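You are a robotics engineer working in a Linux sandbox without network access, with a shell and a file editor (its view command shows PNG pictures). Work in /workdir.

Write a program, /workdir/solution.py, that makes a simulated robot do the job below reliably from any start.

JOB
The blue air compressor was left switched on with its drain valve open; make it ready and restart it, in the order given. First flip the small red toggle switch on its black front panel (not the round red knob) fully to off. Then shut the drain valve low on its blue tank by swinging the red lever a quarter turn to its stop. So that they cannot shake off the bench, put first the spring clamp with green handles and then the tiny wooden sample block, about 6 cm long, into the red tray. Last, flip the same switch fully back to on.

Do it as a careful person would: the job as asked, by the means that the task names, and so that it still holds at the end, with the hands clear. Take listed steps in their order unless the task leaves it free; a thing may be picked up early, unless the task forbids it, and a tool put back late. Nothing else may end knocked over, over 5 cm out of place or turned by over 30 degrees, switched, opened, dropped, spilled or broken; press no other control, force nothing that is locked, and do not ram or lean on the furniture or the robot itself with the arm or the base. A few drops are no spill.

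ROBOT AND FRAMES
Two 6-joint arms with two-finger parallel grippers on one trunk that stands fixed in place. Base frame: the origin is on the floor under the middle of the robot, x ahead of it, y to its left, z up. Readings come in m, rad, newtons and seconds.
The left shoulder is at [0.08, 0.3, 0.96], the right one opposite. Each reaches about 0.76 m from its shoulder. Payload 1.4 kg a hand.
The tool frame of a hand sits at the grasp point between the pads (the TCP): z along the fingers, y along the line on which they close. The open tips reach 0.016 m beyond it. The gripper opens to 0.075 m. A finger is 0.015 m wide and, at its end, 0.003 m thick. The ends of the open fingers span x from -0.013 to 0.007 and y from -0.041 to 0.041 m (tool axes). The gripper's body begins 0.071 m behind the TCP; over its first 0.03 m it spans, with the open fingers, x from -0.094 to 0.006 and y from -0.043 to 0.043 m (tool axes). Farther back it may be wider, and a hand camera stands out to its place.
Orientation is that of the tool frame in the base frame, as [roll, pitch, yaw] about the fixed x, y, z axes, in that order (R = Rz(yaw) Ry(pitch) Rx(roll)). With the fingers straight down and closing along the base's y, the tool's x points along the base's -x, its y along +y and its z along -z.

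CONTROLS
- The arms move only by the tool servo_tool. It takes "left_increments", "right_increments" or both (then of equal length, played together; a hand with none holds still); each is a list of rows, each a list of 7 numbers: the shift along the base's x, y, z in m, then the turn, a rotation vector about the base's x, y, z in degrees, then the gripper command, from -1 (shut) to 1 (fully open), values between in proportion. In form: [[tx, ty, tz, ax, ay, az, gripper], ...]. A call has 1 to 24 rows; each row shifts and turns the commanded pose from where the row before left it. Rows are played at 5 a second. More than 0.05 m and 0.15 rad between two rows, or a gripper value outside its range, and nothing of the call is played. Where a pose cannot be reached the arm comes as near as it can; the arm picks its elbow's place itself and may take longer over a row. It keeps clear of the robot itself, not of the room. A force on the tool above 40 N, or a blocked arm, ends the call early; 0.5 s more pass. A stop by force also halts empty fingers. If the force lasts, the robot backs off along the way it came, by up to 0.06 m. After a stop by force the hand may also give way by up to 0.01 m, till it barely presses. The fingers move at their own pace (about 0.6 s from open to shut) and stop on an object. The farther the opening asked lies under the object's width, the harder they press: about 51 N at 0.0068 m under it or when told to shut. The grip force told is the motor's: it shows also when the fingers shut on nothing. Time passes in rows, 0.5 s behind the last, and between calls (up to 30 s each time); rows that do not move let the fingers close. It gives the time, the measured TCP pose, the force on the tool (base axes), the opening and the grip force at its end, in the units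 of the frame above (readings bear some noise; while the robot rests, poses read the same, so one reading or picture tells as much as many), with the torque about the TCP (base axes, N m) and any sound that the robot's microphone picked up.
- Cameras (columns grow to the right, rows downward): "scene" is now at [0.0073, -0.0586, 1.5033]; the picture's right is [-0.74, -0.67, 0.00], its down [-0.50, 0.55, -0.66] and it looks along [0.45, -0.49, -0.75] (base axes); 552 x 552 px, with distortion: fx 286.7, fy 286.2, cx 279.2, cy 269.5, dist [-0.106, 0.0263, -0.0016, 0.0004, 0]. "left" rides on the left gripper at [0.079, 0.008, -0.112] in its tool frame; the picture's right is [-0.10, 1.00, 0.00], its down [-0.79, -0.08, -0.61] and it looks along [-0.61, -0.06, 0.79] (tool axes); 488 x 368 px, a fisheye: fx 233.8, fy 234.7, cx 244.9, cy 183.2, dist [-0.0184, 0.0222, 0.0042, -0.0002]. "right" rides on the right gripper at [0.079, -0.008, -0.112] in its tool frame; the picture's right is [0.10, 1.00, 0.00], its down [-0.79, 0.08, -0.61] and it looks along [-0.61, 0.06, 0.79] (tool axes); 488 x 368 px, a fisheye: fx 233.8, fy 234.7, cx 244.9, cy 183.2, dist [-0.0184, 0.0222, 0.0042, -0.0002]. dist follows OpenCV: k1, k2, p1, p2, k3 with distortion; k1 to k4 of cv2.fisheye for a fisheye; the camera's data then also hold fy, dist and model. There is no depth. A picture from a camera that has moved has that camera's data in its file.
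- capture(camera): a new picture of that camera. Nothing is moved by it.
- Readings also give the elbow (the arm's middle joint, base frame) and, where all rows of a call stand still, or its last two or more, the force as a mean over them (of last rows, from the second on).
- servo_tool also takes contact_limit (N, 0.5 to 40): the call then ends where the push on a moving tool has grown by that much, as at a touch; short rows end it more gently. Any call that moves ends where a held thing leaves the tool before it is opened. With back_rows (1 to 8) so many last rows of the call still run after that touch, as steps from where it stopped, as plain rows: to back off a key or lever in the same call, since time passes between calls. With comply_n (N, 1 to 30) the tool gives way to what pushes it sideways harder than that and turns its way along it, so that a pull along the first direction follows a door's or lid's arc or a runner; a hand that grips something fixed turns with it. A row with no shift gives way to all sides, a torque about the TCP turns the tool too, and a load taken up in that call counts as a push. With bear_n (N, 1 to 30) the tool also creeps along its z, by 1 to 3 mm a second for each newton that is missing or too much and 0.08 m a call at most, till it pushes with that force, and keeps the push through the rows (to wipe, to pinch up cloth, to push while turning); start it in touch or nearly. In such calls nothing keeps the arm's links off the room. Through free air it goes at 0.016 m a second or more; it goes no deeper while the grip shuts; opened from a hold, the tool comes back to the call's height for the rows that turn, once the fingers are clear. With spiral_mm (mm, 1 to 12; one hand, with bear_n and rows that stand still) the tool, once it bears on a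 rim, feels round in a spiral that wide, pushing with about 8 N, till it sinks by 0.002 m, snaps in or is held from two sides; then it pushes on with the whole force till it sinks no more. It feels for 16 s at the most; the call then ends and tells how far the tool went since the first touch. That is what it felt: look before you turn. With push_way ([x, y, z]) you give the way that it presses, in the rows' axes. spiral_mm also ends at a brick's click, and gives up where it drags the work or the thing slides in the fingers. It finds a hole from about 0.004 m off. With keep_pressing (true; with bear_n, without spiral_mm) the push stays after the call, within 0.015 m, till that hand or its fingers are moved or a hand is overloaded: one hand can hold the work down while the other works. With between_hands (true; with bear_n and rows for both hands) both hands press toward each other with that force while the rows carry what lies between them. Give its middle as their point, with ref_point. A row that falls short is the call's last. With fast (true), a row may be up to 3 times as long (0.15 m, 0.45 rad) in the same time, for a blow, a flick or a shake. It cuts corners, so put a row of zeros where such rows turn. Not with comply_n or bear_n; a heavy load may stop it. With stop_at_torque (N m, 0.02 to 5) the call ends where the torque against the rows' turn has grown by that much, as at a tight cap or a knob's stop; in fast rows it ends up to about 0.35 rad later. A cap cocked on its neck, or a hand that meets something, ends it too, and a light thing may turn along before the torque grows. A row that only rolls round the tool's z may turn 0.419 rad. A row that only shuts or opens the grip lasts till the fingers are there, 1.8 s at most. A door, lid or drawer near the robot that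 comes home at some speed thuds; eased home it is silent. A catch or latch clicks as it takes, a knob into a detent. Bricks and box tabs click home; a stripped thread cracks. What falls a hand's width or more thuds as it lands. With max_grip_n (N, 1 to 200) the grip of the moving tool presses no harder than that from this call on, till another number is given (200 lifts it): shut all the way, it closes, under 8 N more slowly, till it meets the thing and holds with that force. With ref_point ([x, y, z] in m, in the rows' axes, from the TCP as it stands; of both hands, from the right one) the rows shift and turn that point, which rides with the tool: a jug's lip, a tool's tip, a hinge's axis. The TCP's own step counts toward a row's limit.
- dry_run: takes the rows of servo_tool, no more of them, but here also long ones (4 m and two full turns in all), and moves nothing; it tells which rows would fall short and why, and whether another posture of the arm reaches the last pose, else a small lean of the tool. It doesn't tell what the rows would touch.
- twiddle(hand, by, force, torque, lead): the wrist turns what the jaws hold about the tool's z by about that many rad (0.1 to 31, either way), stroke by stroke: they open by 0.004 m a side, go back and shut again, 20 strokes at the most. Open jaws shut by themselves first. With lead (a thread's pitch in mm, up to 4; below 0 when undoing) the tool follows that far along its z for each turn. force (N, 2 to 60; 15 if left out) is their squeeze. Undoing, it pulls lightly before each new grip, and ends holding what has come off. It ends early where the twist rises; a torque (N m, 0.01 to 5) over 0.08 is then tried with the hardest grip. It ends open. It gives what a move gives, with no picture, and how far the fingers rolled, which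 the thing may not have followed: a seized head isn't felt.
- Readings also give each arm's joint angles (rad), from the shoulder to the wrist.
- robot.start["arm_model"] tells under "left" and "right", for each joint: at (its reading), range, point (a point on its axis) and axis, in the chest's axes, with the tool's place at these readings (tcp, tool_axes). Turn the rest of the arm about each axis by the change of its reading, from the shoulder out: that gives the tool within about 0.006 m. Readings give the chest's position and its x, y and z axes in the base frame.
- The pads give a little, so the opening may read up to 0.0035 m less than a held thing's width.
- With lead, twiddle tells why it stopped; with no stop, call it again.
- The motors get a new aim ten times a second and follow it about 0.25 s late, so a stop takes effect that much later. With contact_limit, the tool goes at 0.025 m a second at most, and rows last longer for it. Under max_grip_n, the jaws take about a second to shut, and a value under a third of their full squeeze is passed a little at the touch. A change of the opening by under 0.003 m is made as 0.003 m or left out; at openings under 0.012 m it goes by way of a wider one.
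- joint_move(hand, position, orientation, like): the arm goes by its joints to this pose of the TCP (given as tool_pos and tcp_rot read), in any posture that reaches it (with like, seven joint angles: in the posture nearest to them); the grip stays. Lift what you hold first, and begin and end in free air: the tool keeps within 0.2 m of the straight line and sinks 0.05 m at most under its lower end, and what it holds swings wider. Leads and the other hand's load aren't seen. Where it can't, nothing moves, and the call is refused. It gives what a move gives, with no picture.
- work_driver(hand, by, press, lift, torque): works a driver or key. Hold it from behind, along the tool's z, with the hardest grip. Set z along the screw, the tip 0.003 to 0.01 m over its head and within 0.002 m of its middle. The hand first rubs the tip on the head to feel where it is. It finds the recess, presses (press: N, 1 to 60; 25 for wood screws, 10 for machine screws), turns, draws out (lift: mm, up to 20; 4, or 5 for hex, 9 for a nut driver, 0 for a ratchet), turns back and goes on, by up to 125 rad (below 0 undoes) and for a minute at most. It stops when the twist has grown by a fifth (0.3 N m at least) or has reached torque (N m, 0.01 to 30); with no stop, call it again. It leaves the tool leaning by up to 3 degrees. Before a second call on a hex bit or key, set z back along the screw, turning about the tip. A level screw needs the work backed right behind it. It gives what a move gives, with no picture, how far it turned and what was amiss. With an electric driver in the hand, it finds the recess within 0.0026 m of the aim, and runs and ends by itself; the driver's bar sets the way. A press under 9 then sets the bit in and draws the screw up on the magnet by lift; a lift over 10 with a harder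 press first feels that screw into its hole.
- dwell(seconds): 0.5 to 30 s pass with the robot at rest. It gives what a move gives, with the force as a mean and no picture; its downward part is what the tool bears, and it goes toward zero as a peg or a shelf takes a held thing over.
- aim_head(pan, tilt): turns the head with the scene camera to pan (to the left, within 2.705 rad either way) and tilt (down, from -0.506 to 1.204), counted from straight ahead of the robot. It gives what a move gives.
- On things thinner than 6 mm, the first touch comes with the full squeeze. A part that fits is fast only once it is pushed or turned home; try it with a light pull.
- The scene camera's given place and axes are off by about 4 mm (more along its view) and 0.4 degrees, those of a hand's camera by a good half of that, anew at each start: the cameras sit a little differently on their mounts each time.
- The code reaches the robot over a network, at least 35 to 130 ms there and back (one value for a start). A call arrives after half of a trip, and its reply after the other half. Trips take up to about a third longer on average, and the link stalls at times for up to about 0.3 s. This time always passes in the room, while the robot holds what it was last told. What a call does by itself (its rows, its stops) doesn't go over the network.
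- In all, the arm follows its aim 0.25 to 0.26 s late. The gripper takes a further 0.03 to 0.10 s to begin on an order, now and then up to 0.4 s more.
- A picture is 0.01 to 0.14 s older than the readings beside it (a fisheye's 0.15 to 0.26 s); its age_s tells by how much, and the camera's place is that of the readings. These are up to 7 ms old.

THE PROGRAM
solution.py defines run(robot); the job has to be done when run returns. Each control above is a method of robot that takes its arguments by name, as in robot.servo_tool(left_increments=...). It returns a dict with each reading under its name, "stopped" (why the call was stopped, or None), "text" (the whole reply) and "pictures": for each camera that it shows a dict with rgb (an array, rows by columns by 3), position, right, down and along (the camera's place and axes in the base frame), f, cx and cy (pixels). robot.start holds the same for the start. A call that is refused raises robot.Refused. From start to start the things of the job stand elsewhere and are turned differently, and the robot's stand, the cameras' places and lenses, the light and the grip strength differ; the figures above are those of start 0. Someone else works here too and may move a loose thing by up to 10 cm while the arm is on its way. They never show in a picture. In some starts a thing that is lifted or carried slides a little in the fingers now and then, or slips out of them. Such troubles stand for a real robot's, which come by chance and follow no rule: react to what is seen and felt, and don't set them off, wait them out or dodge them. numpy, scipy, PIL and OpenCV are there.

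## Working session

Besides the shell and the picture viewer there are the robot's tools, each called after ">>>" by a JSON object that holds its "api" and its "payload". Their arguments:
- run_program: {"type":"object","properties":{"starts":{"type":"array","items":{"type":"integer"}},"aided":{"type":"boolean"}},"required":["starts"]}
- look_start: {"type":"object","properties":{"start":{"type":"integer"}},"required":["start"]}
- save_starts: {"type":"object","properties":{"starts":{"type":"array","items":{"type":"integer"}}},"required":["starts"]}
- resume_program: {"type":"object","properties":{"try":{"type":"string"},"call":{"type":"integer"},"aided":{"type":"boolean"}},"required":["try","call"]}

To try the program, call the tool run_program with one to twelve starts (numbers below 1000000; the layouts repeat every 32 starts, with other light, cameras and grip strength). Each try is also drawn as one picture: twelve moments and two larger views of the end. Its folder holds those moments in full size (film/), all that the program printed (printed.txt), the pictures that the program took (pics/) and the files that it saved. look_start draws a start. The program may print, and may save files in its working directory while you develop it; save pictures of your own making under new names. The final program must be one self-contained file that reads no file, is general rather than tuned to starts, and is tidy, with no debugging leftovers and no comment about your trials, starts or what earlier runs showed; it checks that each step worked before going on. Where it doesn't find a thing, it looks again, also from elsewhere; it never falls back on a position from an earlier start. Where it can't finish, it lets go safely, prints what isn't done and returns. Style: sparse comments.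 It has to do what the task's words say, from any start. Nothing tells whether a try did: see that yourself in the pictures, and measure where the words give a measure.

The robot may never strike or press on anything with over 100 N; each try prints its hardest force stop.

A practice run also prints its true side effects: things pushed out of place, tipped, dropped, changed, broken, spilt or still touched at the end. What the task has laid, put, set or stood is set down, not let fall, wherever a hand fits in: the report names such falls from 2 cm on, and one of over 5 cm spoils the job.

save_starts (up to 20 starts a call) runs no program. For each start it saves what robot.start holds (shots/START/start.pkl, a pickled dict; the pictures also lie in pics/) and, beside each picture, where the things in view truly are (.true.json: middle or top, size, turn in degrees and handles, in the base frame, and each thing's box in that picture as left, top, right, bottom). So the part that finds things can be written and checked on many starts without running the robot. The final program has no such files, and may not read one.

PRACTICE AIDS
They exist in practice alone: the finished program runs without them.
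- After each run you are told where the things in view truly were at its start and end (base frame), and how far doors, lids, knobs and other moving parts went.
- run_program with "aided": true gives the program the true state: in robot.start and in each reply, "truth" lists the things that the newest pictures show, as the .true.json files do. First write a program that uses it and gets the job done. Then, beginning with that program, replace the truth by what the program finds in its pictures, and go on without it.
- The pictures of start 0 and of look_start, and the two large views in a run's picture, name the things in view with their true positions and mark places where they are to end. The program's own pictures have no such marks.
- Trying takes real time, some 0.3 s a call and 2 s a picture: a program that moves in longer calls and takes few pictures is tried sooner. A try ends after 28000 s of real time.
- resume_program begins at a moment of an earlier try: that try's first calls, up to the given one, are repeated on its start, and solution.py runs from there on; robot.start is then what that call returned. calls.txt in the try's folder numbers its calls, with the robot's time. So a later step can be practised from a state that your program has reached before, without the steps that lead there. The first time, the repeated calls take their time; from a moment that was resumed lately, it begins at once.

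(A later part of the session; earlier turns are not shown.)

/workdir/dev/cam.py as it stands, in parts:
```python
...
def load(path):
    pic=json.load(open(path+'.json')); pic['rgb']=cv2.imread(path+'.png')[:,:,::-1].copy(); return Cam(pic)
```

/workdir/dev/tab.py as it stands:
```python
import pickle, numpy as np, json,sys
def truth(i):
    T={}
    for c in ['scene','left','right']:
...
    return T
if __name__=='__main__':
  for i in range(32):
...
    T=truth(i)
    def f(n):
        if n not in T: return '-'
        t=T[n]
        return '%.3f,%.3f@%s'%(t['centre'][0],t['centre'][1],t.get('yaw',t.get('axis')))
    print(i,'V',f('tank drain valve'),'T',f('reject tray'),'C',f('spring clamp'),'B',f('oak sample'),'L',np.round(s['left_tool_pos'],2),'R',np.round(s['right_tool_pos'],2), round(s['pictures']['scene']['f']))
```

View /workdir/pics/z.png

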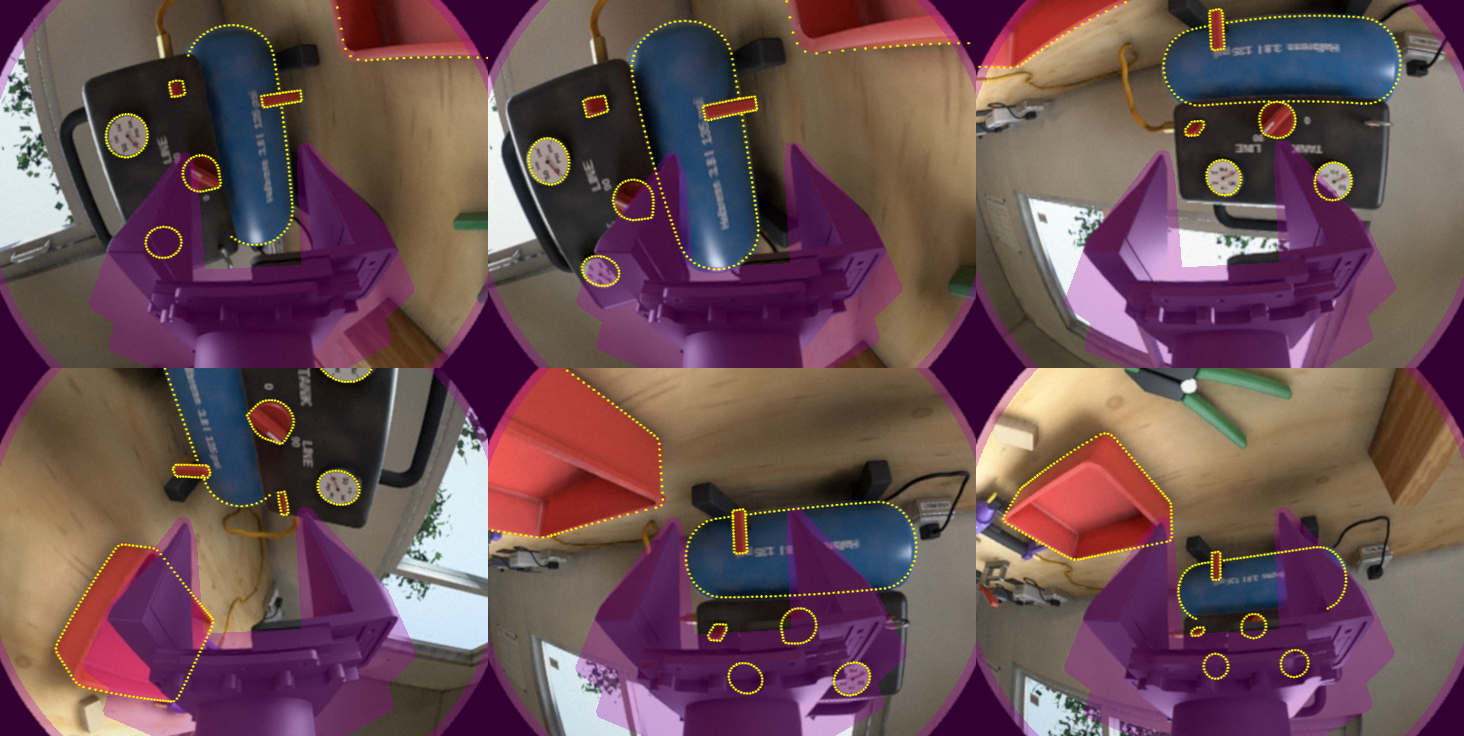

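```bash
cd /workdir && ls && ls dev dev/parts && cat dev/parts/00_head.py dev/parts/10_kin.py
```

```text
dev
pics
runs
shots
solution.py
start0
dev:
ba.py
blk.py
cam.py
exp2.py
front.py
grip.py
kin.py
lib.py
mont.py
parts
sheet.py
t2.py
t3.py
t4.py
t_kin.py
tab.py
tab2.py

dev/parts:
00_head.py
10_kin.py
20_shapes.py
30_vision.py
"""Switch the compressor off, shut its drain valve, clear clamp and block into the tray, switch it on."""
import copy
import itertools

import cv2
import numpy as np
from scipy.optimize import least_squares
from scipy.spatial.transform import Rotation

UP = np.array([0.0, 0.0, 1.0])
DEG = np.pi / 180
BENCH = 0.88


def rot(axis, angle):
    """Rotation matrices about a base axis (0, 1, 2) for an array of angles."""
    angle = np.asarray(angle, float)
    c, s = np.cos(angle), np.sin(angle)
    i, j = (axis + 1) % 3, (axis + 2) % 3
    R = np.zeros(angle.shape + (3, 3))
    R[..., axis, axis] = 1
    R[..., i, i], R[..., i, j], R[..., j, i], R[..., j, j] = c, -s, s, c
    return R


def apply(R, v):
    return np.einsum('...ij,...j->...i', R, v)


def wrap(a, period=2 * np.pi):
    return (a + period / 2) % period - period / 2


LEVEL = rot(1, np.pi / 2)


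def tool_rot(yaw, pitch, roll=0.0):
    """Fingers along `yaw`, `pitch` below the horizon; at roll 0 the camera is under them."""
    return rot(2, yaw) @ rot(1, pitch) @ LEVEL @ rot(2, roll)


class Chain:
    """Closed-form kinematics. Angles: pan, shoulder, elbow, wrist pitch, wrist yaw, roll."""

    def __init__(self, model, chest):
        moving = [i for i, (lo, hi) in enumerate(model['range']) if hi > lo]
        point = np.array(model['point'])[moving] + chest
        axis = np.array(model['axis'])[moving]
        tcp, R = np.array(model['tcp']) + chest, np.array(model['tool_axes']).T
        wrist = point[5] + axis[5] * ((point[4] - point[5]) @ axis[5])
        self.base = np.r_[point[0, :2], point[1, 2]]
        self.links = np.linalg.norm(np.diff([self.base, *point[1:4], wrist], axis=0), axis=1)
        self.offset = R.T @ (tcp - wrist)
        q = self.ik(tcp, R)[0]
        side = rot(2, q[0])[:, 1]
        own = [UP, side, side, side, (rot(2, q[0]) @ rot(1, q[1:4].sum()))[:, 0], R[:, 2]]
        sign = np.sign((axis * own).sum(1))
        span = np.array(model['range'])[moving] - np.array(model['at'])[moving][:, None]
        self.low, self.high = np.sort(q[:, None] + sign[:, None] * span, axis=1).T
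        self.low[2] = 0.0

    def ik(self, p, R):
        """Joint angles, and how far the pose lies beyond the stretched arm."""
        a1, a2, a3, a4 = self.links
        w = p - apply(R, self.offset) - self.base
        pan = np.arctan2(w[..., 1], w[..., 0])
        M = rot(2, -pan) @ R
        lean = np.arctan2(M[..., 0, 2], M[..., 2, 2]) % (2 * np.pi)
        yaw = -np.arcsin(np.clip(M[..., 1, 2], -1, 1))
        roll = np.arctan2(M[..., 1, 0], M[..., 1, 1])
        r = np.hypot(w[..., 0], w[..., 1]) - a1 - a4 * np.sin(lean)
        h = w[..., 2] - a4 * np.cos(lean)
        d = np.hypot(r, h)
        elbow = np.arccos(np.clip((d * d - a2 * a2 - a3 * a3) / (2 * a2 * a3), -1, 1))
        shoulder = np.arctan2(r, h) - np.arctan2(a3 * np.sin(elbow), a2 + a3 * np.cos(elbow))
        return np.stack([pan, shoulder, elbow, lean - shoulder - elbow, yaw, roll], -1), d - a2 - a3

    def joints(self, q):
        """Places of shoulder, elbow and the two wrist joints."""
        lean = np.cumsum(q[..., 1:4], -1)
        r = self.links[0] + np.cumsum(self.links[1:] * np.sin(lean), -1)
        h = np.cumsum(self.links[1:] * np.cos(lean), -1)
        r = np.concatenate([np.full_like(r[..., :1], self.links[0]), r], -1)
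        h = np.concatenate([np.zeros_like(h[..., :1]), h], -1)
        return self.base + np.stack([r * np.cos(q[..., :1]), r * np.sin(q[..., :1]), h], -1)

    def fk(self, q):
        R = rot(2, q[..., 0]) @ rot(1, q[..., 1:4].sum(-1)) @ rot(0, q[..., 4]) @ rot(2, q[..., 5])
        return self.joints(q)[..., 3, :] + apply(R, self.offset), R
```

```bash
cd /workdir && cat dev/parts/20_shapes.py dev/parts/30_vision.py
```

```text
# Shapes: lists of (colour channel, corners of a convex part), nearest part first. Heights count from the bench top.

def box(x, y, z):
    return np.array(list(itertools.product(x, y, z)), float)


def prism(outline, heights):
    return np.array([(x, y, z) for x, y in outline for z in heights], float)


def ring(x, y, z, radius, n=20):
    t = np.arange(n) * 2 * np.pi / n
    return np.stack([np.full(n, x), y + radius * np.cos(t), z + radius * np.sin(t)], -1)


def rounded(hx, hy, radius):
    return [(sx * (hx - radius + radius * np.cos(t)), sy * (hy - radius + radius * np.sin(t)))
            for sx in (-1, 1) for sy in (-1, 1) for t in np.linspace(0, np.pi / 2, 4)]


def placed(points, pose):
    return points @ rot(2, pose[2]).T + [pose[0], pose[1], BENCH]


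# The compressor's frame lies under the middle of its panel, x into it. The switch's angle counts upward,
# the lever's from shut (pointing right) to open (upright).
SWITCH_PIVOT = np.array([0.0, -0.09, 0.178])
VALVE_PIVOT = np.array([-0.008, -0.06, 0.052])
SWITCH_THROW = 24 * DEG
PADDLE = box((-0.025, -0.005), (-0.007, 0.007), (-0.003, 0.003))
LEVER = box((-0.0035, 0.0035), (-0.044, 0.006), (-0.006, 0.006))
KNOB = np.vstack([ring(0, 0, 0.178, 0.019), ring(-0.004, 0, 0.178, 0.019),
                  box((-0.021, 0), (-0.003, 0.003), (-0.018, 0.018)) @ rot(0, 45 * DEG).T + [0, 0, 0.178]])
GAUGES = [ring(-0.0076, y, 0.2408, 0.0198) for y in (-0.06, 0.06)]
HOUSING = np.array([(x, y, z + 0.2225) for x in (0.006, 0.144) for y, z in rounded(0.123, 0.0605, 0.01)])
TANK_X, TANK_Z, TANK_R, TANK_HALF, TANK_CAP = 0.085, 0.1, 0.07, 0.11, 0.05
TANK = np.array([(TANK_X + TANK_R * np.cos(b) * np.cos(a), side * (TANK_HALF + TANK_CAP * np.sin(b)),
                  TANK_Z + TANK_R * np.cos(b) * np.sin(a))
                 for side in (-1, 1) for b in np.linspace(0, 1.45, 7) for a in np.arange(32) * np.pi / 16])


def compressor_shape(switch, lever):
    return [('red', PADDLE @ rot(1, switch).T + SWITCH_PIVOT), ('red', LEVER @ rot(0, -lever).T + VALVE_PIVOT),
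            ('red', KNOB), ('bright', GAUGES[0]), ('bright', GAUGES[1]), (None, HOUSING), ('blue', TANK)]


TRAY_HALF, TRAY_FLOOR_HALF, TRAY_TOP, TRAY_FLOOR = (0.12, 0.085), (0.109, 0.074), 0.06, 0.003
TRAY = [('red', np.vstack([prism(rounded(*TRAY_HALF, 0.016), (TRAY_TOP - 0.004, TRAY_TOP)),
                           prism(rounded(*TRAY_FLOOR_HALF, 0.012), (0.0,))]))]

# The clamp's frame lies at its pivot, x toward the jaws.
CLAMP = [('dark', prism([(x, s * y) for x, y in ((-0.001, 0.019), (0.037, 0.022), (0.062, 0.008)) for s in (-1, 1)],
                        (0.001, 0.019)))]
CLAMP += [('green', prism([(0, s * 0.010), (0, s * 0.020), (-0.086, s * 0.035), (-0.085, s * 0.043)], (0.002, 0.018)))
          for s in (-1, 1)]

BLOCK_SIZE = (0.06, 0.03, 0.019)


def block_shape(length, width, height):
    top = box((-length / 2, length / 2), (-width / 2, width / 2), (height,))
    return [('pale', top), ('shade', np.vstack([top, top * [1, 1, 0]]))]


TIMBER = [('brown', box((-0.08, 0.08), (-0.019, 0.019), (0, 0.089)))]


def hand_parts(opening):
    """Convex parts of a hand in its tool frame: two fingers, body, motor, camera, camera bracket."""
    stations = ((0.016, -0.010, 0.003), (-0.005, -0.022, 0.006), (-0.055, -0.08, 0.022), (-0.085, -0.08, 0.022))
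    finger = np.vstack([box((back, 0.007), (opening / 2, opening / 2 + thick), (z,)) for z, back, thick in stations])
    return [finger, finger * [1, -1, 1], box((-0.094, 0.006), (-0.045, 0.045), (-0.1, -0.071)),
            box((-0.072, -0.016), (-0.028, 0.028), (-0.18, -0.1)), box((0.074, 0.102), (-0.018, 0.018), (-0.138, -0.11)),
            box((-0.016, 0.074), (-0.008, 0.008), (-0.13, -0.12))]


# Vision: shapes are laid over a picture and moved until their outlines sit on colour edges.

class View:
    """A picture with its camera. `hidden` marks the pixels that cannot show the bench."""

    def __init__(self, picture):
        self.rgb = picture['rgb']
        self.p = np.array(picture['position'], float)
        self.R = Rotation.from_matrix(np.array([picture[k] for k in ('right', 'down', 'along')]).T).as_matrix()
        self.f, self.c = np.array([picture['f'], picture['fy']]), np.array([picture['cx'], picture['cy']])
        self.k, self.fisheye = np.array(picture['dist'], float), picture['model'] == 'fisheye'
        self.hidden = np.zeros(self.rgb.shape[:2], np.uint8)
        self.maps = colour_maps(self.rgb)
        if self.fisheye:
            v, u = np.indices(self.hidden.shape)
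            radius = np.hypot(u - self.c[0], v - self.c[1]).astype(int)
            lit = np.bincount(radius.ravel(), self.rgb.max(2).ravel()) / np.maximum(np.bincount(radius.ravel()), 1)
            self.hidden[radius > np.nonzero(lit > 25)[0].max(initial=0) - 10] = 1

    def project(self, points):
        Q, k = (points - self.p) @ self.R, self.k
        if self.fisheye:
            r = np.hypot(Q[..., 0], Q[..., 1]) + 1e-12
            t = np.minimum(np.arctan2(r, Q[..., 2]), 1.7)
            return Q[..., :2] * (t * np.polyval([*k[::-1], 1], t * t) / r)[..., None] * self.f + self.c
        x, y = np.moveaxis(Q[..., :2] / np.maximum(Q[..., 2:], 1e-3), -1, 0)
        r2 = np.minimum(x * x + y * y, 4.0)
        g = 1 + r2 * (k[0] + r2 * (k[1] + r2 * k[4]))
        return np.stack([x * g + 2 * k[2] * x * y + k[3] * (r2 + 2 * x * x),
                         y * g + k[2] * (r2 + 2 * y * y) + 2 * k[3] * x * y], -1) * self.f + self.c

    def swung(self, centre, shift, turn):
        """The same picture, its camera turned about `centre` and shifted."""
        view, R = copy.copy(self), Rotation.from_rotvec(turn).as_matrix()
        view.p, view.R = centre + shift + R @ (self.p - centre), R @ self.R
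        return view

    def cover(self, mask, points, margin):
        uv = np.clip(self.project(points), -3000, 3000).astype(np.int32)
        hull = cv2.convexHull(uv)
        cv2.fillConvexPoly(mask, hull, 1)
        cv2.polylines(mask, [hull], True, 1, 2 * margin + 1)

    def sees(self, points):
        return sample(self.hidden.astype(np.float32), self.project(points), 1.0) < 0.01

    def onto_level(self, points, z):
        ray = points - self.p
        return (self.p + ray * ((z - self.p[2]) / np.minimum(ray[..., 2], -1e-6))[..., None])[..., :2]


def colour_maps(rgb):
    """Channels scaled so that a step of 1 is a clear edge of the thing they are named for."""
    r, g, b = np.moveaxis(cv2.GaussianBlur(rgb.astype(np.float32), (0, 0), 0.7), -1, 0)
    total = r + g + b + 30
    light = np.log(total)
    return {'red': np.clip(np.minimum(r - 2 * g + b, r - b) / total, 0, None) / 0.11,
            'green': np.clip(np.minimum(g - r, g - b) / total + 0.04, 0, None) / 0.09,
            'blue': np.clip(np.minimum(b - r, 2 * (g - r)) / total + 0.04, 0, None) / 0.12,
            'bright': light / 0.5, 'dark': -light / 0.4, 'pale': np.log(b + 10) / 0.12,
            'shade': -light / 0.2, 'brown': np.log((r + 10) / (b + 10) / total ** 0.5) / 0.3}


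def sample(image, uv, outside=0.0):
    flat = uv.reshape(-1, uv.shape[-2], 2).astype(np.float32)
    return cv2.remap(image, flat[..., 0], flat[..., 1], cv2.INTER_LINEAR, borderValue=outside).reshape(uv.shape[:-1])


def inside(polygon, points):
    edge = np.roll(polygon, -1, 0) - polygon
    rel = points[:, None] - polygon
    return (edge[:, 0] * rel[..., 1] - edge[:, 1] * rel[..., 0] > 0).all(1)


class Outline:
    """Points along the silhouettes of a shape's parts, each a mix of two corners."""

    def __init__(self, view, shape, step):
        corners = np.vstack([c for _, c in shape])
        axis = corners.mean(0) - view.p
        axis /= np.linalg.norm(axis)
        across = np.cross(axis, view.R[:, 1])
        across /= -np.linalg.norm(across)
        ray = corners - view.p
        flat = ray @ np.stack([across, np.cross(axis, across)], -1) / np.maximum(ray @ axis, 1e-3)[:, None]
        uv = view.project(corners)
        pieces, fronts, first = [], [], 0
        for part, (channel, own) in enumerate(shape):
            a = first + cv2.convexHull(flat[first:first + len(own)].astype(np.float32), returnPoints=False)[:, 0]
            b, first = np.roll(a, -1), first + len(own)
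            ends = np.r_[0, np.cumsum(np.linalg.norm(uv[a] - uv[b], axis=1) + 1e-6)]
            n = int(np.clip(ends[-1] / step, 12, 120))
            at = (np.arange(n) + 0.5) * ends[-1] / n
            k = np.searchsorted(ends, at) - 1
            t = (at - ends[k]) / np.diff(ends)[k]
            points = corners[a[k]] + t[:, None] * (corners[b[k]] - corners[a[k]]) - view.p
            points = points @ np.stack([across, np.cross(axis, across)], -1) / np.maximum(points @ axis, 1e-3)[:, None]
            points += 0.02 * (points - flat[a].mean(0)) * (1 if channel != 'shade' else -1)
            keep = np.full(n, channel is not None)
            for front in fronts:
                keep &= ~inside(front, points)
            fronts.append(flat[a])
            pieces.append((np.full(n, part)[keep], a[k][keep], b[k][keep], t[keep]))
        self.part, self.a, self.b, self.t = map(np.concatenate, zip(*pieces))
        self.channels = [channel for channel, _ in shape]

    def points(self, shape, ahead=0.0):
        corners = np.vstack([c for _, c in shape])
        return corners[self.a] + (self.t + ahead)[:, None] * (corners[self.b] - corners[self.a])

    def drawn(self, shape, project):
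        """Places and outward normals."""
        uv = project(self.points(shape))
        d = project(self.points(shape, 0.01)) - uv
        return uv, np.stack([d[:, 1], -d[:, 0]], -1) / (np.linalg.norm(d, axis=1, keepdims=True) + 1e-12)

    def read(self, maps, uv):
        """Each point's own channel at uv (points, n, 2)."""
        values = np.zeros(uv.shape[:-1], np.float32)
        for part in np.unique(self.part):
            values[self.part == part] = sample(maps[self.channels[part]], uv[self.part == part])
        return values

    def contrast(self, maps, hidden, uv, normal, gap):
        """How clear the edge is (-1 to 1) and whether it is in sight, at uv (points, n, 2)."""
        inner, outer = uv - gap * normal[:, None], uv + gap * normal[:, None]
        seen = sample(hidden.astype(np.float32), uv, 1.0) < 0.01
        return np.clip(self.read(maps, inner) - self.read(maps, outer), -1, 1) * seen, seen


def at_pose(shape, pose):
    return [(channel, placed(corners, pose)) for channel, corners in shape]


def blurred(maps, shape, sigma):
    return {c: cv2.GaussianBlur(maps[c], (0, 0), sigma) for c, _ in shape if c}


def grid(reach, step):
    line = np.arange(-int(reach / step), int(reach / step) + 1) * step
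    return np.stack(np.meshgrid(line, line), -1).reshape(-1, 2).astype(float)


def match(view, shape):
    """Per part: the mean clearness of its outline in sight, and the share of the outline that is in sight."""
    outline = Outline(view, shape, 3)
    uv, normal = outline.drawn(shape, view.project)
    value, seen = outline.contrast(view.maps, view.hidden, uv[:, None], normal, 2.0)
    total, count, sight = (np.bincount(outline.part, w, len(shape)) for w in (value[:, 0], None, seen[:, 0]))
    return total / np.maximum(sight, 1), sight / np.maximum(count, 1)


def refine(model, x, mean, sigma, reaches=(7, 5, 3, 2)):
    """Fits x to the edges nearby; model(x) gives (view, shape), and x has a prior (mean, sigma)."""
    x, mean, sigma = (np.array(v, float) for v in (x, mean, sigma))
    for reach in reaches:
        view, shape = model(x)
        outline = Outline(view, shape, 3)
        uv, normal = outline.drawn(shape, view.project)
        along = np.arange(-reach, reach + 0.1, 0.5)
        probes = uv[:, None] + along[:, None] * normal[:, None]
        drop = outline.read(view.maps, probes - normal[:, None]) - outline.read(view.maps, probes + normal[:, None])
        best = np.clip((drop * np.exp(-0.5 * (along / reach) ** 2)).argmax(1), 1, len(along) - 2)
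        before, peak, after = (drop[np.arange(len(uv)), best + i] for i in (-1, 0, 1))
        offset = along[best] + np.clip(0.25 * (before - after) / np.minimum(before - 2 * peak + after, -1e-6), -0.5, 0.5)
        weight = np.clip(peak / 0.5 - 0.3, 0, 1) * (sample(view.hidden.astype(np.float32), probes, 1.0).max(1) < 0.01)
        J = np.zeros((len(uv), len(x)))
        for i, nudge in enumerate(np.eye(len(x)) * 1e-4):
            moved_view, moved = model(x + nudge)
            J[:, i] = ((moved_view.project(outline.points(moved)) - uv) * normal).sum(1) / 1e-4
        step = np.zeros(len(x))
        for scale in (reach, reach / 2, reach / 3, reach / 3):
            w = weight * 0.2 / (1 + ((offset - J @ step) / scale) ** 2) ** 2
            step = np.linalg.solve(J.T @ (w[:, None] * J) + np.diag(sigma ** -2), J.T @ (w * offset) + (mean - x) / sigma ** 2)
        x = x + step
    return x


def search(view, shape, centre, reach, yaws, cell=0.09, pixel=0.003, keep=3):
    """Likely poses (x, y, yaw) of a shape on the bench within `reach` of `centre`, best first."""
    corners = np.vstack([c for _, c in shape])
    level = BENCH + corners[:, 2].mean()
    n = int((reach + cell + 2 * np.abs(corners[:, :2]).max()) / pixel)
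    floor = grid(n, 1) * pixel + centre
    source = view.project(np.c_[floor, np.full(len(floor), level)]).reshape(2 * n + 1, -1, 2)
    maps = blurred({c: sample(view.maps[c], source) for c, _ in shape if c}, shape, 0.8)
    hidden = sample(view.hidden.astype(np.float32), source, 1.0)
    tiles = 2 * int(np.ceil(reach / (2 * cell) - 0.5)) + 1
    shifts, found = grid(reach / tiles / pixel + 0.5, 1), []
    for middle in centre + grid(tiles // 2, 1) * 2 * reach / tiles:
        for yaw in yaws:
            posed = at_pose(shape, (*middle, yaw))
            outline = Outline(view, posed, 0.008 * view.f[0] / np.linalg.norm(np.r_[middle, level] - view.p))
            uv, normal = outline.drawn(posed, lambda P: (view.onto_level(P, level) - centre) / pixel + n)
            value, seen = outline.contrast(maps, hidden, uv[:, None] + shifts, -normal, 1.3)
            score = value.sum(0) / np.maximum(seen.sum(0), 0.8 * len(uv))
            found.append((score.max(), (*(middle + shifts[score.argmax()] * pixel), yaw)))
    poses = []
    for _, pose in sorted(found, reverse=True):
        if len(poses) < keep and all(np.hypot(pose[0] - p[0], pose[1] - p[1]) > 0.02 or
                                     abs(wrap(pose[2] - p[2])) > 0.6 for p in poses):
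            poses.append(np.array(pose))
    return poses
```

```bash
cd /workdir && cat dev/lib.py dev/t3.py dev/t4.py dev/exp2.py dev/mont.py
```

```text
import glob,sys,os,pickle,json,time
_src=''.join(open(f).read() for f in sorted(glob.glob('/workdir/dev/parts/*.py')))
open('/tmp/_all.py','w').write(_src)
exec(compile(_src,'/tmp/_all.py','exec'))
np.set_printoptions(precision=3,suppress=True,linewidth=170)
sys.path.insert(0,'/workdir/dev')
from tab import truth
def start(i): return pickle.load(open(f'/workdir/shots/{i}/start.pkl','rb'))
def loadpic(path):
    pic=json.load(open(path+'.json')); pic['rgb']=cv2.imread(path+'.png')[:,:,::-1].copy(); return pic
def true_poses(T):
    if isinstance(T,list): T={t['name']:t for t in T}
    o={}
    if 'tank drain valve' in T:
        v=T['tank drain valve']; yaw=np.arctan2(-v['axis'][1],-v['axis'][0]); o['compressor']=np.r_[np.array(v['pivot'][:2])+rot(2,yaw)[:2,:2]@[0.005,0.06],yaw]
    for k,n in (('tray','reject tray'),('block','oak sample'),('timber','newel block')):
        if n in T: o[k]=np.r_[T[n]['centre'][:2],T[n]['yaw']*DEG]
    if 'spring clamp' in T:
        t=T['spring clamp']; y=t['yaw']*DEG; o['clamp']=np.r_[np.array(t['centre'][:2])-rot(2,y)[:2,:2]@[-0.0129,0.0218],y]
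    return o
def draw(view,shapes,sc=2,hid=True):
    im=view.rgb[:,:,::-1].copy()
    if hid: im[view.hidden>0]=(im[view.hidden>0]*0.7+[50,0,50]).astype(np.uint8)
    im=cv2.resize(im,None,fx=sc,fy=sc,interpolation=cv2.INTER_CUBIC)
    for sh in shapes:
        o=Outline(view,sh,3); uv,n=o.drawn(sh,view.project)
        for p in uv:
            if np.abs(p).max()<2000: cv2.circle(im,tuple(((p+.5)*sc*16-8).astype(int)),10,(0,255,255),-1,cv2.LINE_AA,4)
    return im
def tile(ims,cols,path):
    H=max(i.shape[0] for i in ims); W=max(i.shape[1] for i in ims); M=np.zeros(((len(ims)+cols-1)//cols*H,cols*W,3),np.uint8)
    for k,i in enumerate(ims): M[k//cols*H:k//cols*H+i.shape[0],k%cols*W:k%cols*W+i.shape[1]]=i
    cv2.imwrite(path,M)
from lib import *
S={'compressor':compressor_shape(SWITCH_THROW,np.pi/2),'tray':TRAY,'clamp':CLAMP,'block':block_shape(*BLOCK_SIZE),'timber':TIMBER}
for i in range(0,32):
    v=View(start(i)['pictures']['scene']); P=true_poses(truth(i)); c=P['compressor']; out=[]; t0=time.time()
    mid=placed(np.array([-0.24,0,0]),c)[:2]
    for n,sh in S.items():
        if n not in P: continue
        per=np.pi if n in('tray','block','timber') else 2*np.pi
        if n=='compressor': cands=search(v,sh,c[:2]+[0.02,-0.02],0.06,c[2]+np.arange(-52,60,8)*DEG,pixel=0.005)
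        else: cands=search(v,sh,mid,0.3,np.arange(0,per,10*DEG),cell=0.1,pixel=0.005 if n in('tray','timber') else 0.003)
        R=[]
        for p in cands:
            x=refine(lambda x:(v,at_pose(sh,x)),p,p,[0.05,0.05,0.5],(4,3,2,2)); q,s=match(v,at_pose(sh,x)); R.append((q@s/max(s.sum(),0.8*sum(1 for a in sh if a[0])),x))
        R.sort(key=lambda r:-r[0]); q,x=R[0]; e=x-P[n]
        wrong=[r[0] for r in R if np.hypot(*(r[1]-P[n])[:2])>0.025]
        out.append('%s %.2f/%.2f %3.0f %3.0f %3.0f'%(n[:2],q,max(wrong,default=0),e[0]*1000,e[1]*1000,wrap(e[2],per)/DEG))
    print(i,' | '.join(out),'%.1fs'%(time.time()-t0))
from lib import *
import lib
L=pickle.load(open('/workdir/runs/004_start4/log.pkl','rb'))+pickle.load(open('/workdir/runs/003_start4/log.pkl','rb'))
P=true_poses(truth(4)); V=[]
for e in L:
    if e[0]=='go': last=e
    elif e[1]=='left':
        v=View(e[2]['pictures']['left']); r=last[4]; p=np.array(r['left_tool_pos']); R=Rotation.from_euler('xyz',r['left_tcp_rot']).as_matrix()
        if p[0]<0.49: continue
        for part in hand_parts(r['left_width'])[:4]: v.cover(v.hidden,p+part@R.T,4)
        V.append((v,p,R))
def shape(m):
    tank=np.array([(m[0]+m[2]*np.cos(b)*np.cos(a),s*(m[3]+m[4]*np.sin(b)),m[1]+m[2]*np.cos(b)*np.sin(a)) for s in(-1,1) for b in np.linspace(0,1.45,7) for a in np.arange(32)*np.pi/16])
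    sh=compressor_shape(SWITCH_THROW,np.pi/2); sh[-1]=('blue',tank)
    sh[0]=('red',box((m[10],m[11]),(-m[12],m[12]),(-m[13],m[13]))@rot(1,SWITCH_THROW).T+SWITCH_PIVOT)
    sh[1]=('red',box((-m[14],m[14]),(m[15],m[16]),(-m[17],m[17]))@rot(0,-np.pi/2).T+VALVE_PIVOT)
    sh[2]=('red',np.vstack([ring(0,0,.178,m[18]),ring(m[19],0,.178,m[18]),box((m[20],0),(-m[21],m[21]),(-m[22],m[22]))@rot(0,45*DEG).T+[0,0,.178]]))
    sh[3]=('bright',ring(m[23],-.06,m[24],m[25])); sh[4]=('bright',ring(m[23],.06,m[24],m[25]))
    tray=[('red',np.vstack([prism(rounded(m[5],m[6],0.016),(m[9],0.06)),prism(rounded(m[7],m[8],0.012),(0.,))]))]
    return at_pose(sh,P['compressor']),at_pose(tray,P['tray'])
m=np.array([TANK_X,TANK_Z,TANK_R,TANK_HALF,TANK_CAP,.12,.085,.109,.074,.056,-.025,-.005,.007,.003,.0035,-.044,.006,.006,.019,-.004,-.021,.003,.018,-.0076,.2408,.0198])
def align(v,p,sh):
    best=(-1,)
    maps=blurred(v.maps,sh,2.0); shifts=grid(48,3)
    for roll in(-4,0,4):
      for ahead in (-0.015,0,0.015):
        w=v.swung(v.p,v.R[:,2]*ahead,v.R[:,2]*roll*DEG); o=Outline(w,sh,5); uv,n=o.drawn(sh,w.project)
        val,seen=o.contrast(maps,v.hidden,uv[:,None]+shifts,n,3.0); s=val.sum(0)
        if s.max()/len(uv)>best[0]: best=(s.max()/len(uv),w,uv+shifts[s.argmax()],o.points(sh),val[:,s.argmax()]>0.3)
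    _,w,uv,pts,ok=best
    return least_squares(lambda x:np.r_[(v.swung(p,x[:3],x[3:]).project(pts[ok])-uv[ok]).ravel()*0.1,x/np.r_[[.012]*3,[.06]*3]],np.zeros(6),x_scale=0.01).x
X=[]
sig=np.r_[[.012]*3,[.06]*3]
for v,p,R in V:
    sh=shape(m)[0]; x=align(v,p,sh)
    x=refine(lambda x:(v.swung(p,x[:3],x[3:]),sh),x,np.zeros(6),sig,(8,6,4,3)); X.append(x)
m0=m.copy()
for it in range(8):
    H=np.diag(np.full(len(m),0.004**-2)); g=(m0-m)/0.004**2
    for k,(v,p,R) in enumerate(V):
        def model(z): a,b=shape(z[6:]); return v.swung(p,z[:3],z[3:6]),b+a
        X[k]=refine(lambda x:model(np.r_[x,m]),X[k],np.zeros(6),sig,(6 if it<4 else 3,3))
        z=np.r_[X[k],m]; w,sh=model(z); o=Outline(w,sh,3); uv,n=o.drawn(sh,w.project); reach=8 if it<4 else 3
        al=np.arange(-reach,reach+.1,.25); pr=uv[:,None]+al[:,None]*n[:,None]; drop=o.read(v.maps,pr-n[:,None])-o.read(v.maps,pr+n[:,None])
        off=al[drop.argmax(1)]; wt=np.clip(drop.max(1)/.5-.3,0,1)*(sample(v.hidden.astype(np.float32),pr,1.).max(1)<.01)*0.2/(1+(off/(reach/2))**2)
        J=np.stack([((lambda a:(a[0].project(o.points(a[1]))-uv)*n)(model(z+d))).sum(1)/1e-4 for d in np.eye(len(z))*1e-4],1)
        A=J.T@(wt[:,None]*J); b=J.T@(wt*off); A[:6,:6]+=np.diag(sig**-2); b[:6]-=X[k]/sig**2
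        K=A[6:,:6]@np.linalg.inv(A[:6,:6]); H+=A[6:,6:]-K@A[:6,6:]; g+=b[6:]-K@b[:6]
    m=m+np.linalg.solve(H,g)
print(np.round(m*1000,1)); ims=[]
for (v,p,R),x in zip(V,X):
    w=v.swung(p,x[:3],x[3:]); a,b=shape(m); q,s=match(w,a+b)
    x2=refine(lambda x:(v.swung(p,x[:3],x[3:]),a),x,np.zeros(6),sig,(4,3,2))
    print(p,np.round(Rotation.from_matrix(R@LEVEL.T).as_euler('ZYX',degrees=True)),np.round(x[:3]*1000),np.round(x[3:]/DEG,1),'solo',np.round((x2-x)[:3]*1000,1),np.round(q[[0,1,2,3,4,6,7]],1)); ims.append(draw(w,[a,b],1))
tile([ims[i] for i in (0,1,4,6,8,9)],3,'/workdir/pics/z.png')
import pickle
def run(robot):
    np.set_printoptions(precision=3,suppress=True,linewidth=160)
    LOG=[]; s=robot.start; D=DEG
    C={h:Chain(s['arm_model'][h],np.array(s['chest position'])) for h in('left','right')}
    def pose(r,h): return np.array(r[h+'_tool_pos']),Rotation.from_euler('xyz',r[h+'_tcp_rot']).as_matrix()
    cmd={h:pose(s,h) for h in C}; st={'r':s}
    def play(h,poses,g,**kw):
        rows=[]
        for p,R in poses:
            rows.append([*(p-cmd[h][0]),*Rotation.from_matrix(R@cmd[h][1].T).as_rotvec(degrees=True),g]); cmd[h]=(p,R)
        for i in range(0,len(rows),24): r=robot.servo_tool(**{h+'_increments':[[float(v) for v in x] for x in rows[i:i+24]]},**kw)
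        st['r']=r; pm,Rm=pose(r,h); LOG.append(('go',h,p,R,r))
        print(h[0],r['t'],'cmd',p,'err',np.round((pm-p)*1000,1),'dq',np.round((C[h].ik(p,R)[0]-C[h].ik(pm,Rm)[0])*1000),r[h+'_ft_force'],r['stopped'] or '',[v for k,v in r.items() if 'reach' in k] or '')
    def go(h,p,R,g=1,**kw):
        p=np.array(p,float); q0=C[h].ik(*cmd[h])[0]; q1,far=C[h].ik(p,R)
        if far>0 or (q1<C[h].low).any() or (q1>C[h].high).any(): print('infeasible',p,q1); return
        n=int(max(1,np.ceil(np.linalg.norm(p-cmd[h][0])/0.025),np.ceil(np.abs(q1-q0).max()/0.09),np.ceil(Rotation.from_matrix(R@cmd[h][1].T).magnitude()/0.09)))
        play(h,[C[h].fk(q0+(q1-q0)*(k+1)/n) for k in range(n)],g,**kw)
    def cap(c,tag=''):
        r=robot.capture(camera=c); LOG.append(('cap',c,r,tag))
    go('left',[0.31,0.3,1.0],tool_rot(0,90*D))
    go('right',[0.31,-0.3,1.0],tool_rot(0,90*D))
    go('left',[0.68,0.1,1.07],tool_rot(-15*D,20*D,-90*D),-1)
    R=cmd['left'][1]
    for d,n in (([0,0,-0.004],6),([0,0,0.004],6),([0,-0.004,0],4),([0,0.004,0],4),([-0.004,0,0],4),([0.004,0,0],4)):
        for i in range(n): go('left',cmd['left'][0]+d,R,-1)
    r=robot.dwell(seconds=3); print('dwell',pose(r,'left')[0]-cmd['left'][0],r['left_ft_force'])
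    for p,a in (([0.62,0.14,1.07],(-15,20,-90)),([0.66,0.14,1.0],(-15,20,-90)),([0.62,0.14,1.1],(-15,20,-90)),([0.62,0.14,1.1],(-15,20,-45)),([0.62,0.14,1.1],(-15,20,0)),([0.62,0.14,1.1],(-15,20,45)),([0.62,0.14,1.1],(-15,20,90)),([0.62,0.14,1.05],(-15,40,0)),([0.62,0.14,1.0],(-15,40,0)),([0.5,0.2,1.05],(-15,60,0))):
        go('left',p,tool_rot(*np.array(a)*D),1); cap('left')
    robot.aim_head(pan=0.0,tilt=0.7)
    for a,g in (((-45,0,0),1),((-45,0,90),1),((-45,0,-90),1),((-45,0,0),-1)):
        go('left',[0.3,-0.05,1.25],tool_rot(*np.array(a)*D),g); cap('scene')
    go('left',[0.31,0.3,1.0],tool_rot(0,90*D))
    T={t['name']:t for t in s['truth']}
    for n in('spring clamp','oak sample'):
        c=np.array(T[n]['centre']); h='left'
        y0=np.arctan2(c[1]-0.3,c[0]-0.06); yaw=y0+wrap(T[n]['yaw']*D+(30*D if 'clamp' in n else 0)-y0,np.pi)
        R=tool_rot(yaw,75*D)
        for up in(0.12,0.07,0.035):
            go(h,c+[0,0,up],R,0.8); cap(h)
        go(h,c+[0,0,0.12],R,0.8)
    pickle.dump(LOG,open('log.pkl','wb'))
import sys,cv2,numpy as np,os
# usage: mont.py out cols scale files...
out=sys.argv[1]; cols=int(sys.argv[2]); sc=float(sys.argv[3]); ims=[]
for f in sys.argv[4:]:
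    crop=None
    if ':' in f: f,c=f.split(':'); crop=list(map(int,c.split(',')))
    im=cv2.imread(f)
    if crop: im=im[crop[1]:crop[3],crop[0]:crop[2]]
    im=cv2.resize(im,None,fx=sc,fy=sc,interpolation=cv2.INTER_CUBIC if sc>1 else cv2.INTER_AREA)
    cv2.putText(im,'/'.join(f.split('/')[-3::2])[-28:],(4,14),0,0.5,(0,255,255),1)
    ims.append(im)
H=max(i.shape[0] for i in ims); W=max(i.shape[1] for i in ims)
rows=(len(ims)+cols-1)//cols
M=np.zeros((rows*H,cols*W,3),np.uint8)
for k,i in enumerate(ims): M[k//cols*H:k//cols*H+i.shape[0],k%cols*W:k%cols*W+i.shape[1]]=i
cv2.imwrite(out,M)
```

View /workdir/start0/pics/000_scene.png

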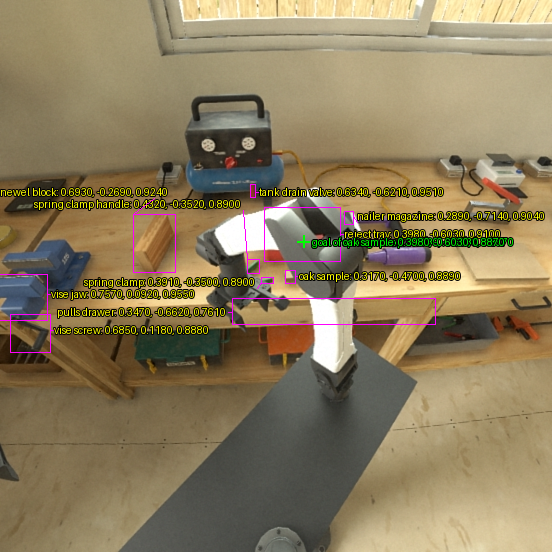

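```bash
cd /workdir && python dev/mont.py pics/m.png 4 0.75 $(for i in 1 2 3 4 5 6 7 8 9 10 11 12; do ls shots/$i/pics/*scene.png; done) && cat dev/tab.py && python -c "
import json
for t in json.load(open('shots/4/pics/000_scene.true.json')): print(t)
" | cut -c1-330
```

```text
import pickle, numpy as np, json,sys
def truth(i):
    T={}
    for c in ['scene','left','right']:
        for t in json.load(open(f'/workdir/shots/{i}/pics/000_{c}.true.json'))['things']: T[t['name']]=t
    return T
if __name__=='__main__':
  for i in range(32):
    s=pickle.load(open(f'/workdir/shots/{i}/start.pkl','rb'))
    T=truth(i)
    def f(n):
        if n not in T: return '-'
        t=T[n]
        return '%.3f,%.3f@%s'%(t['centre'][0],t['centre'][1],t.get('yaw',t.get('axis')))
    print(i,'V',f('tank drain valve'),'T',f('reject tray'),'C',f('spring clamp'),'B',f('oak sample'),'L',np.round(s['left_tool_pos'],2),'R',np.round(s['right_tool_pos'],2), round(s['pictures']['scene']['f']))
time_s
things
```

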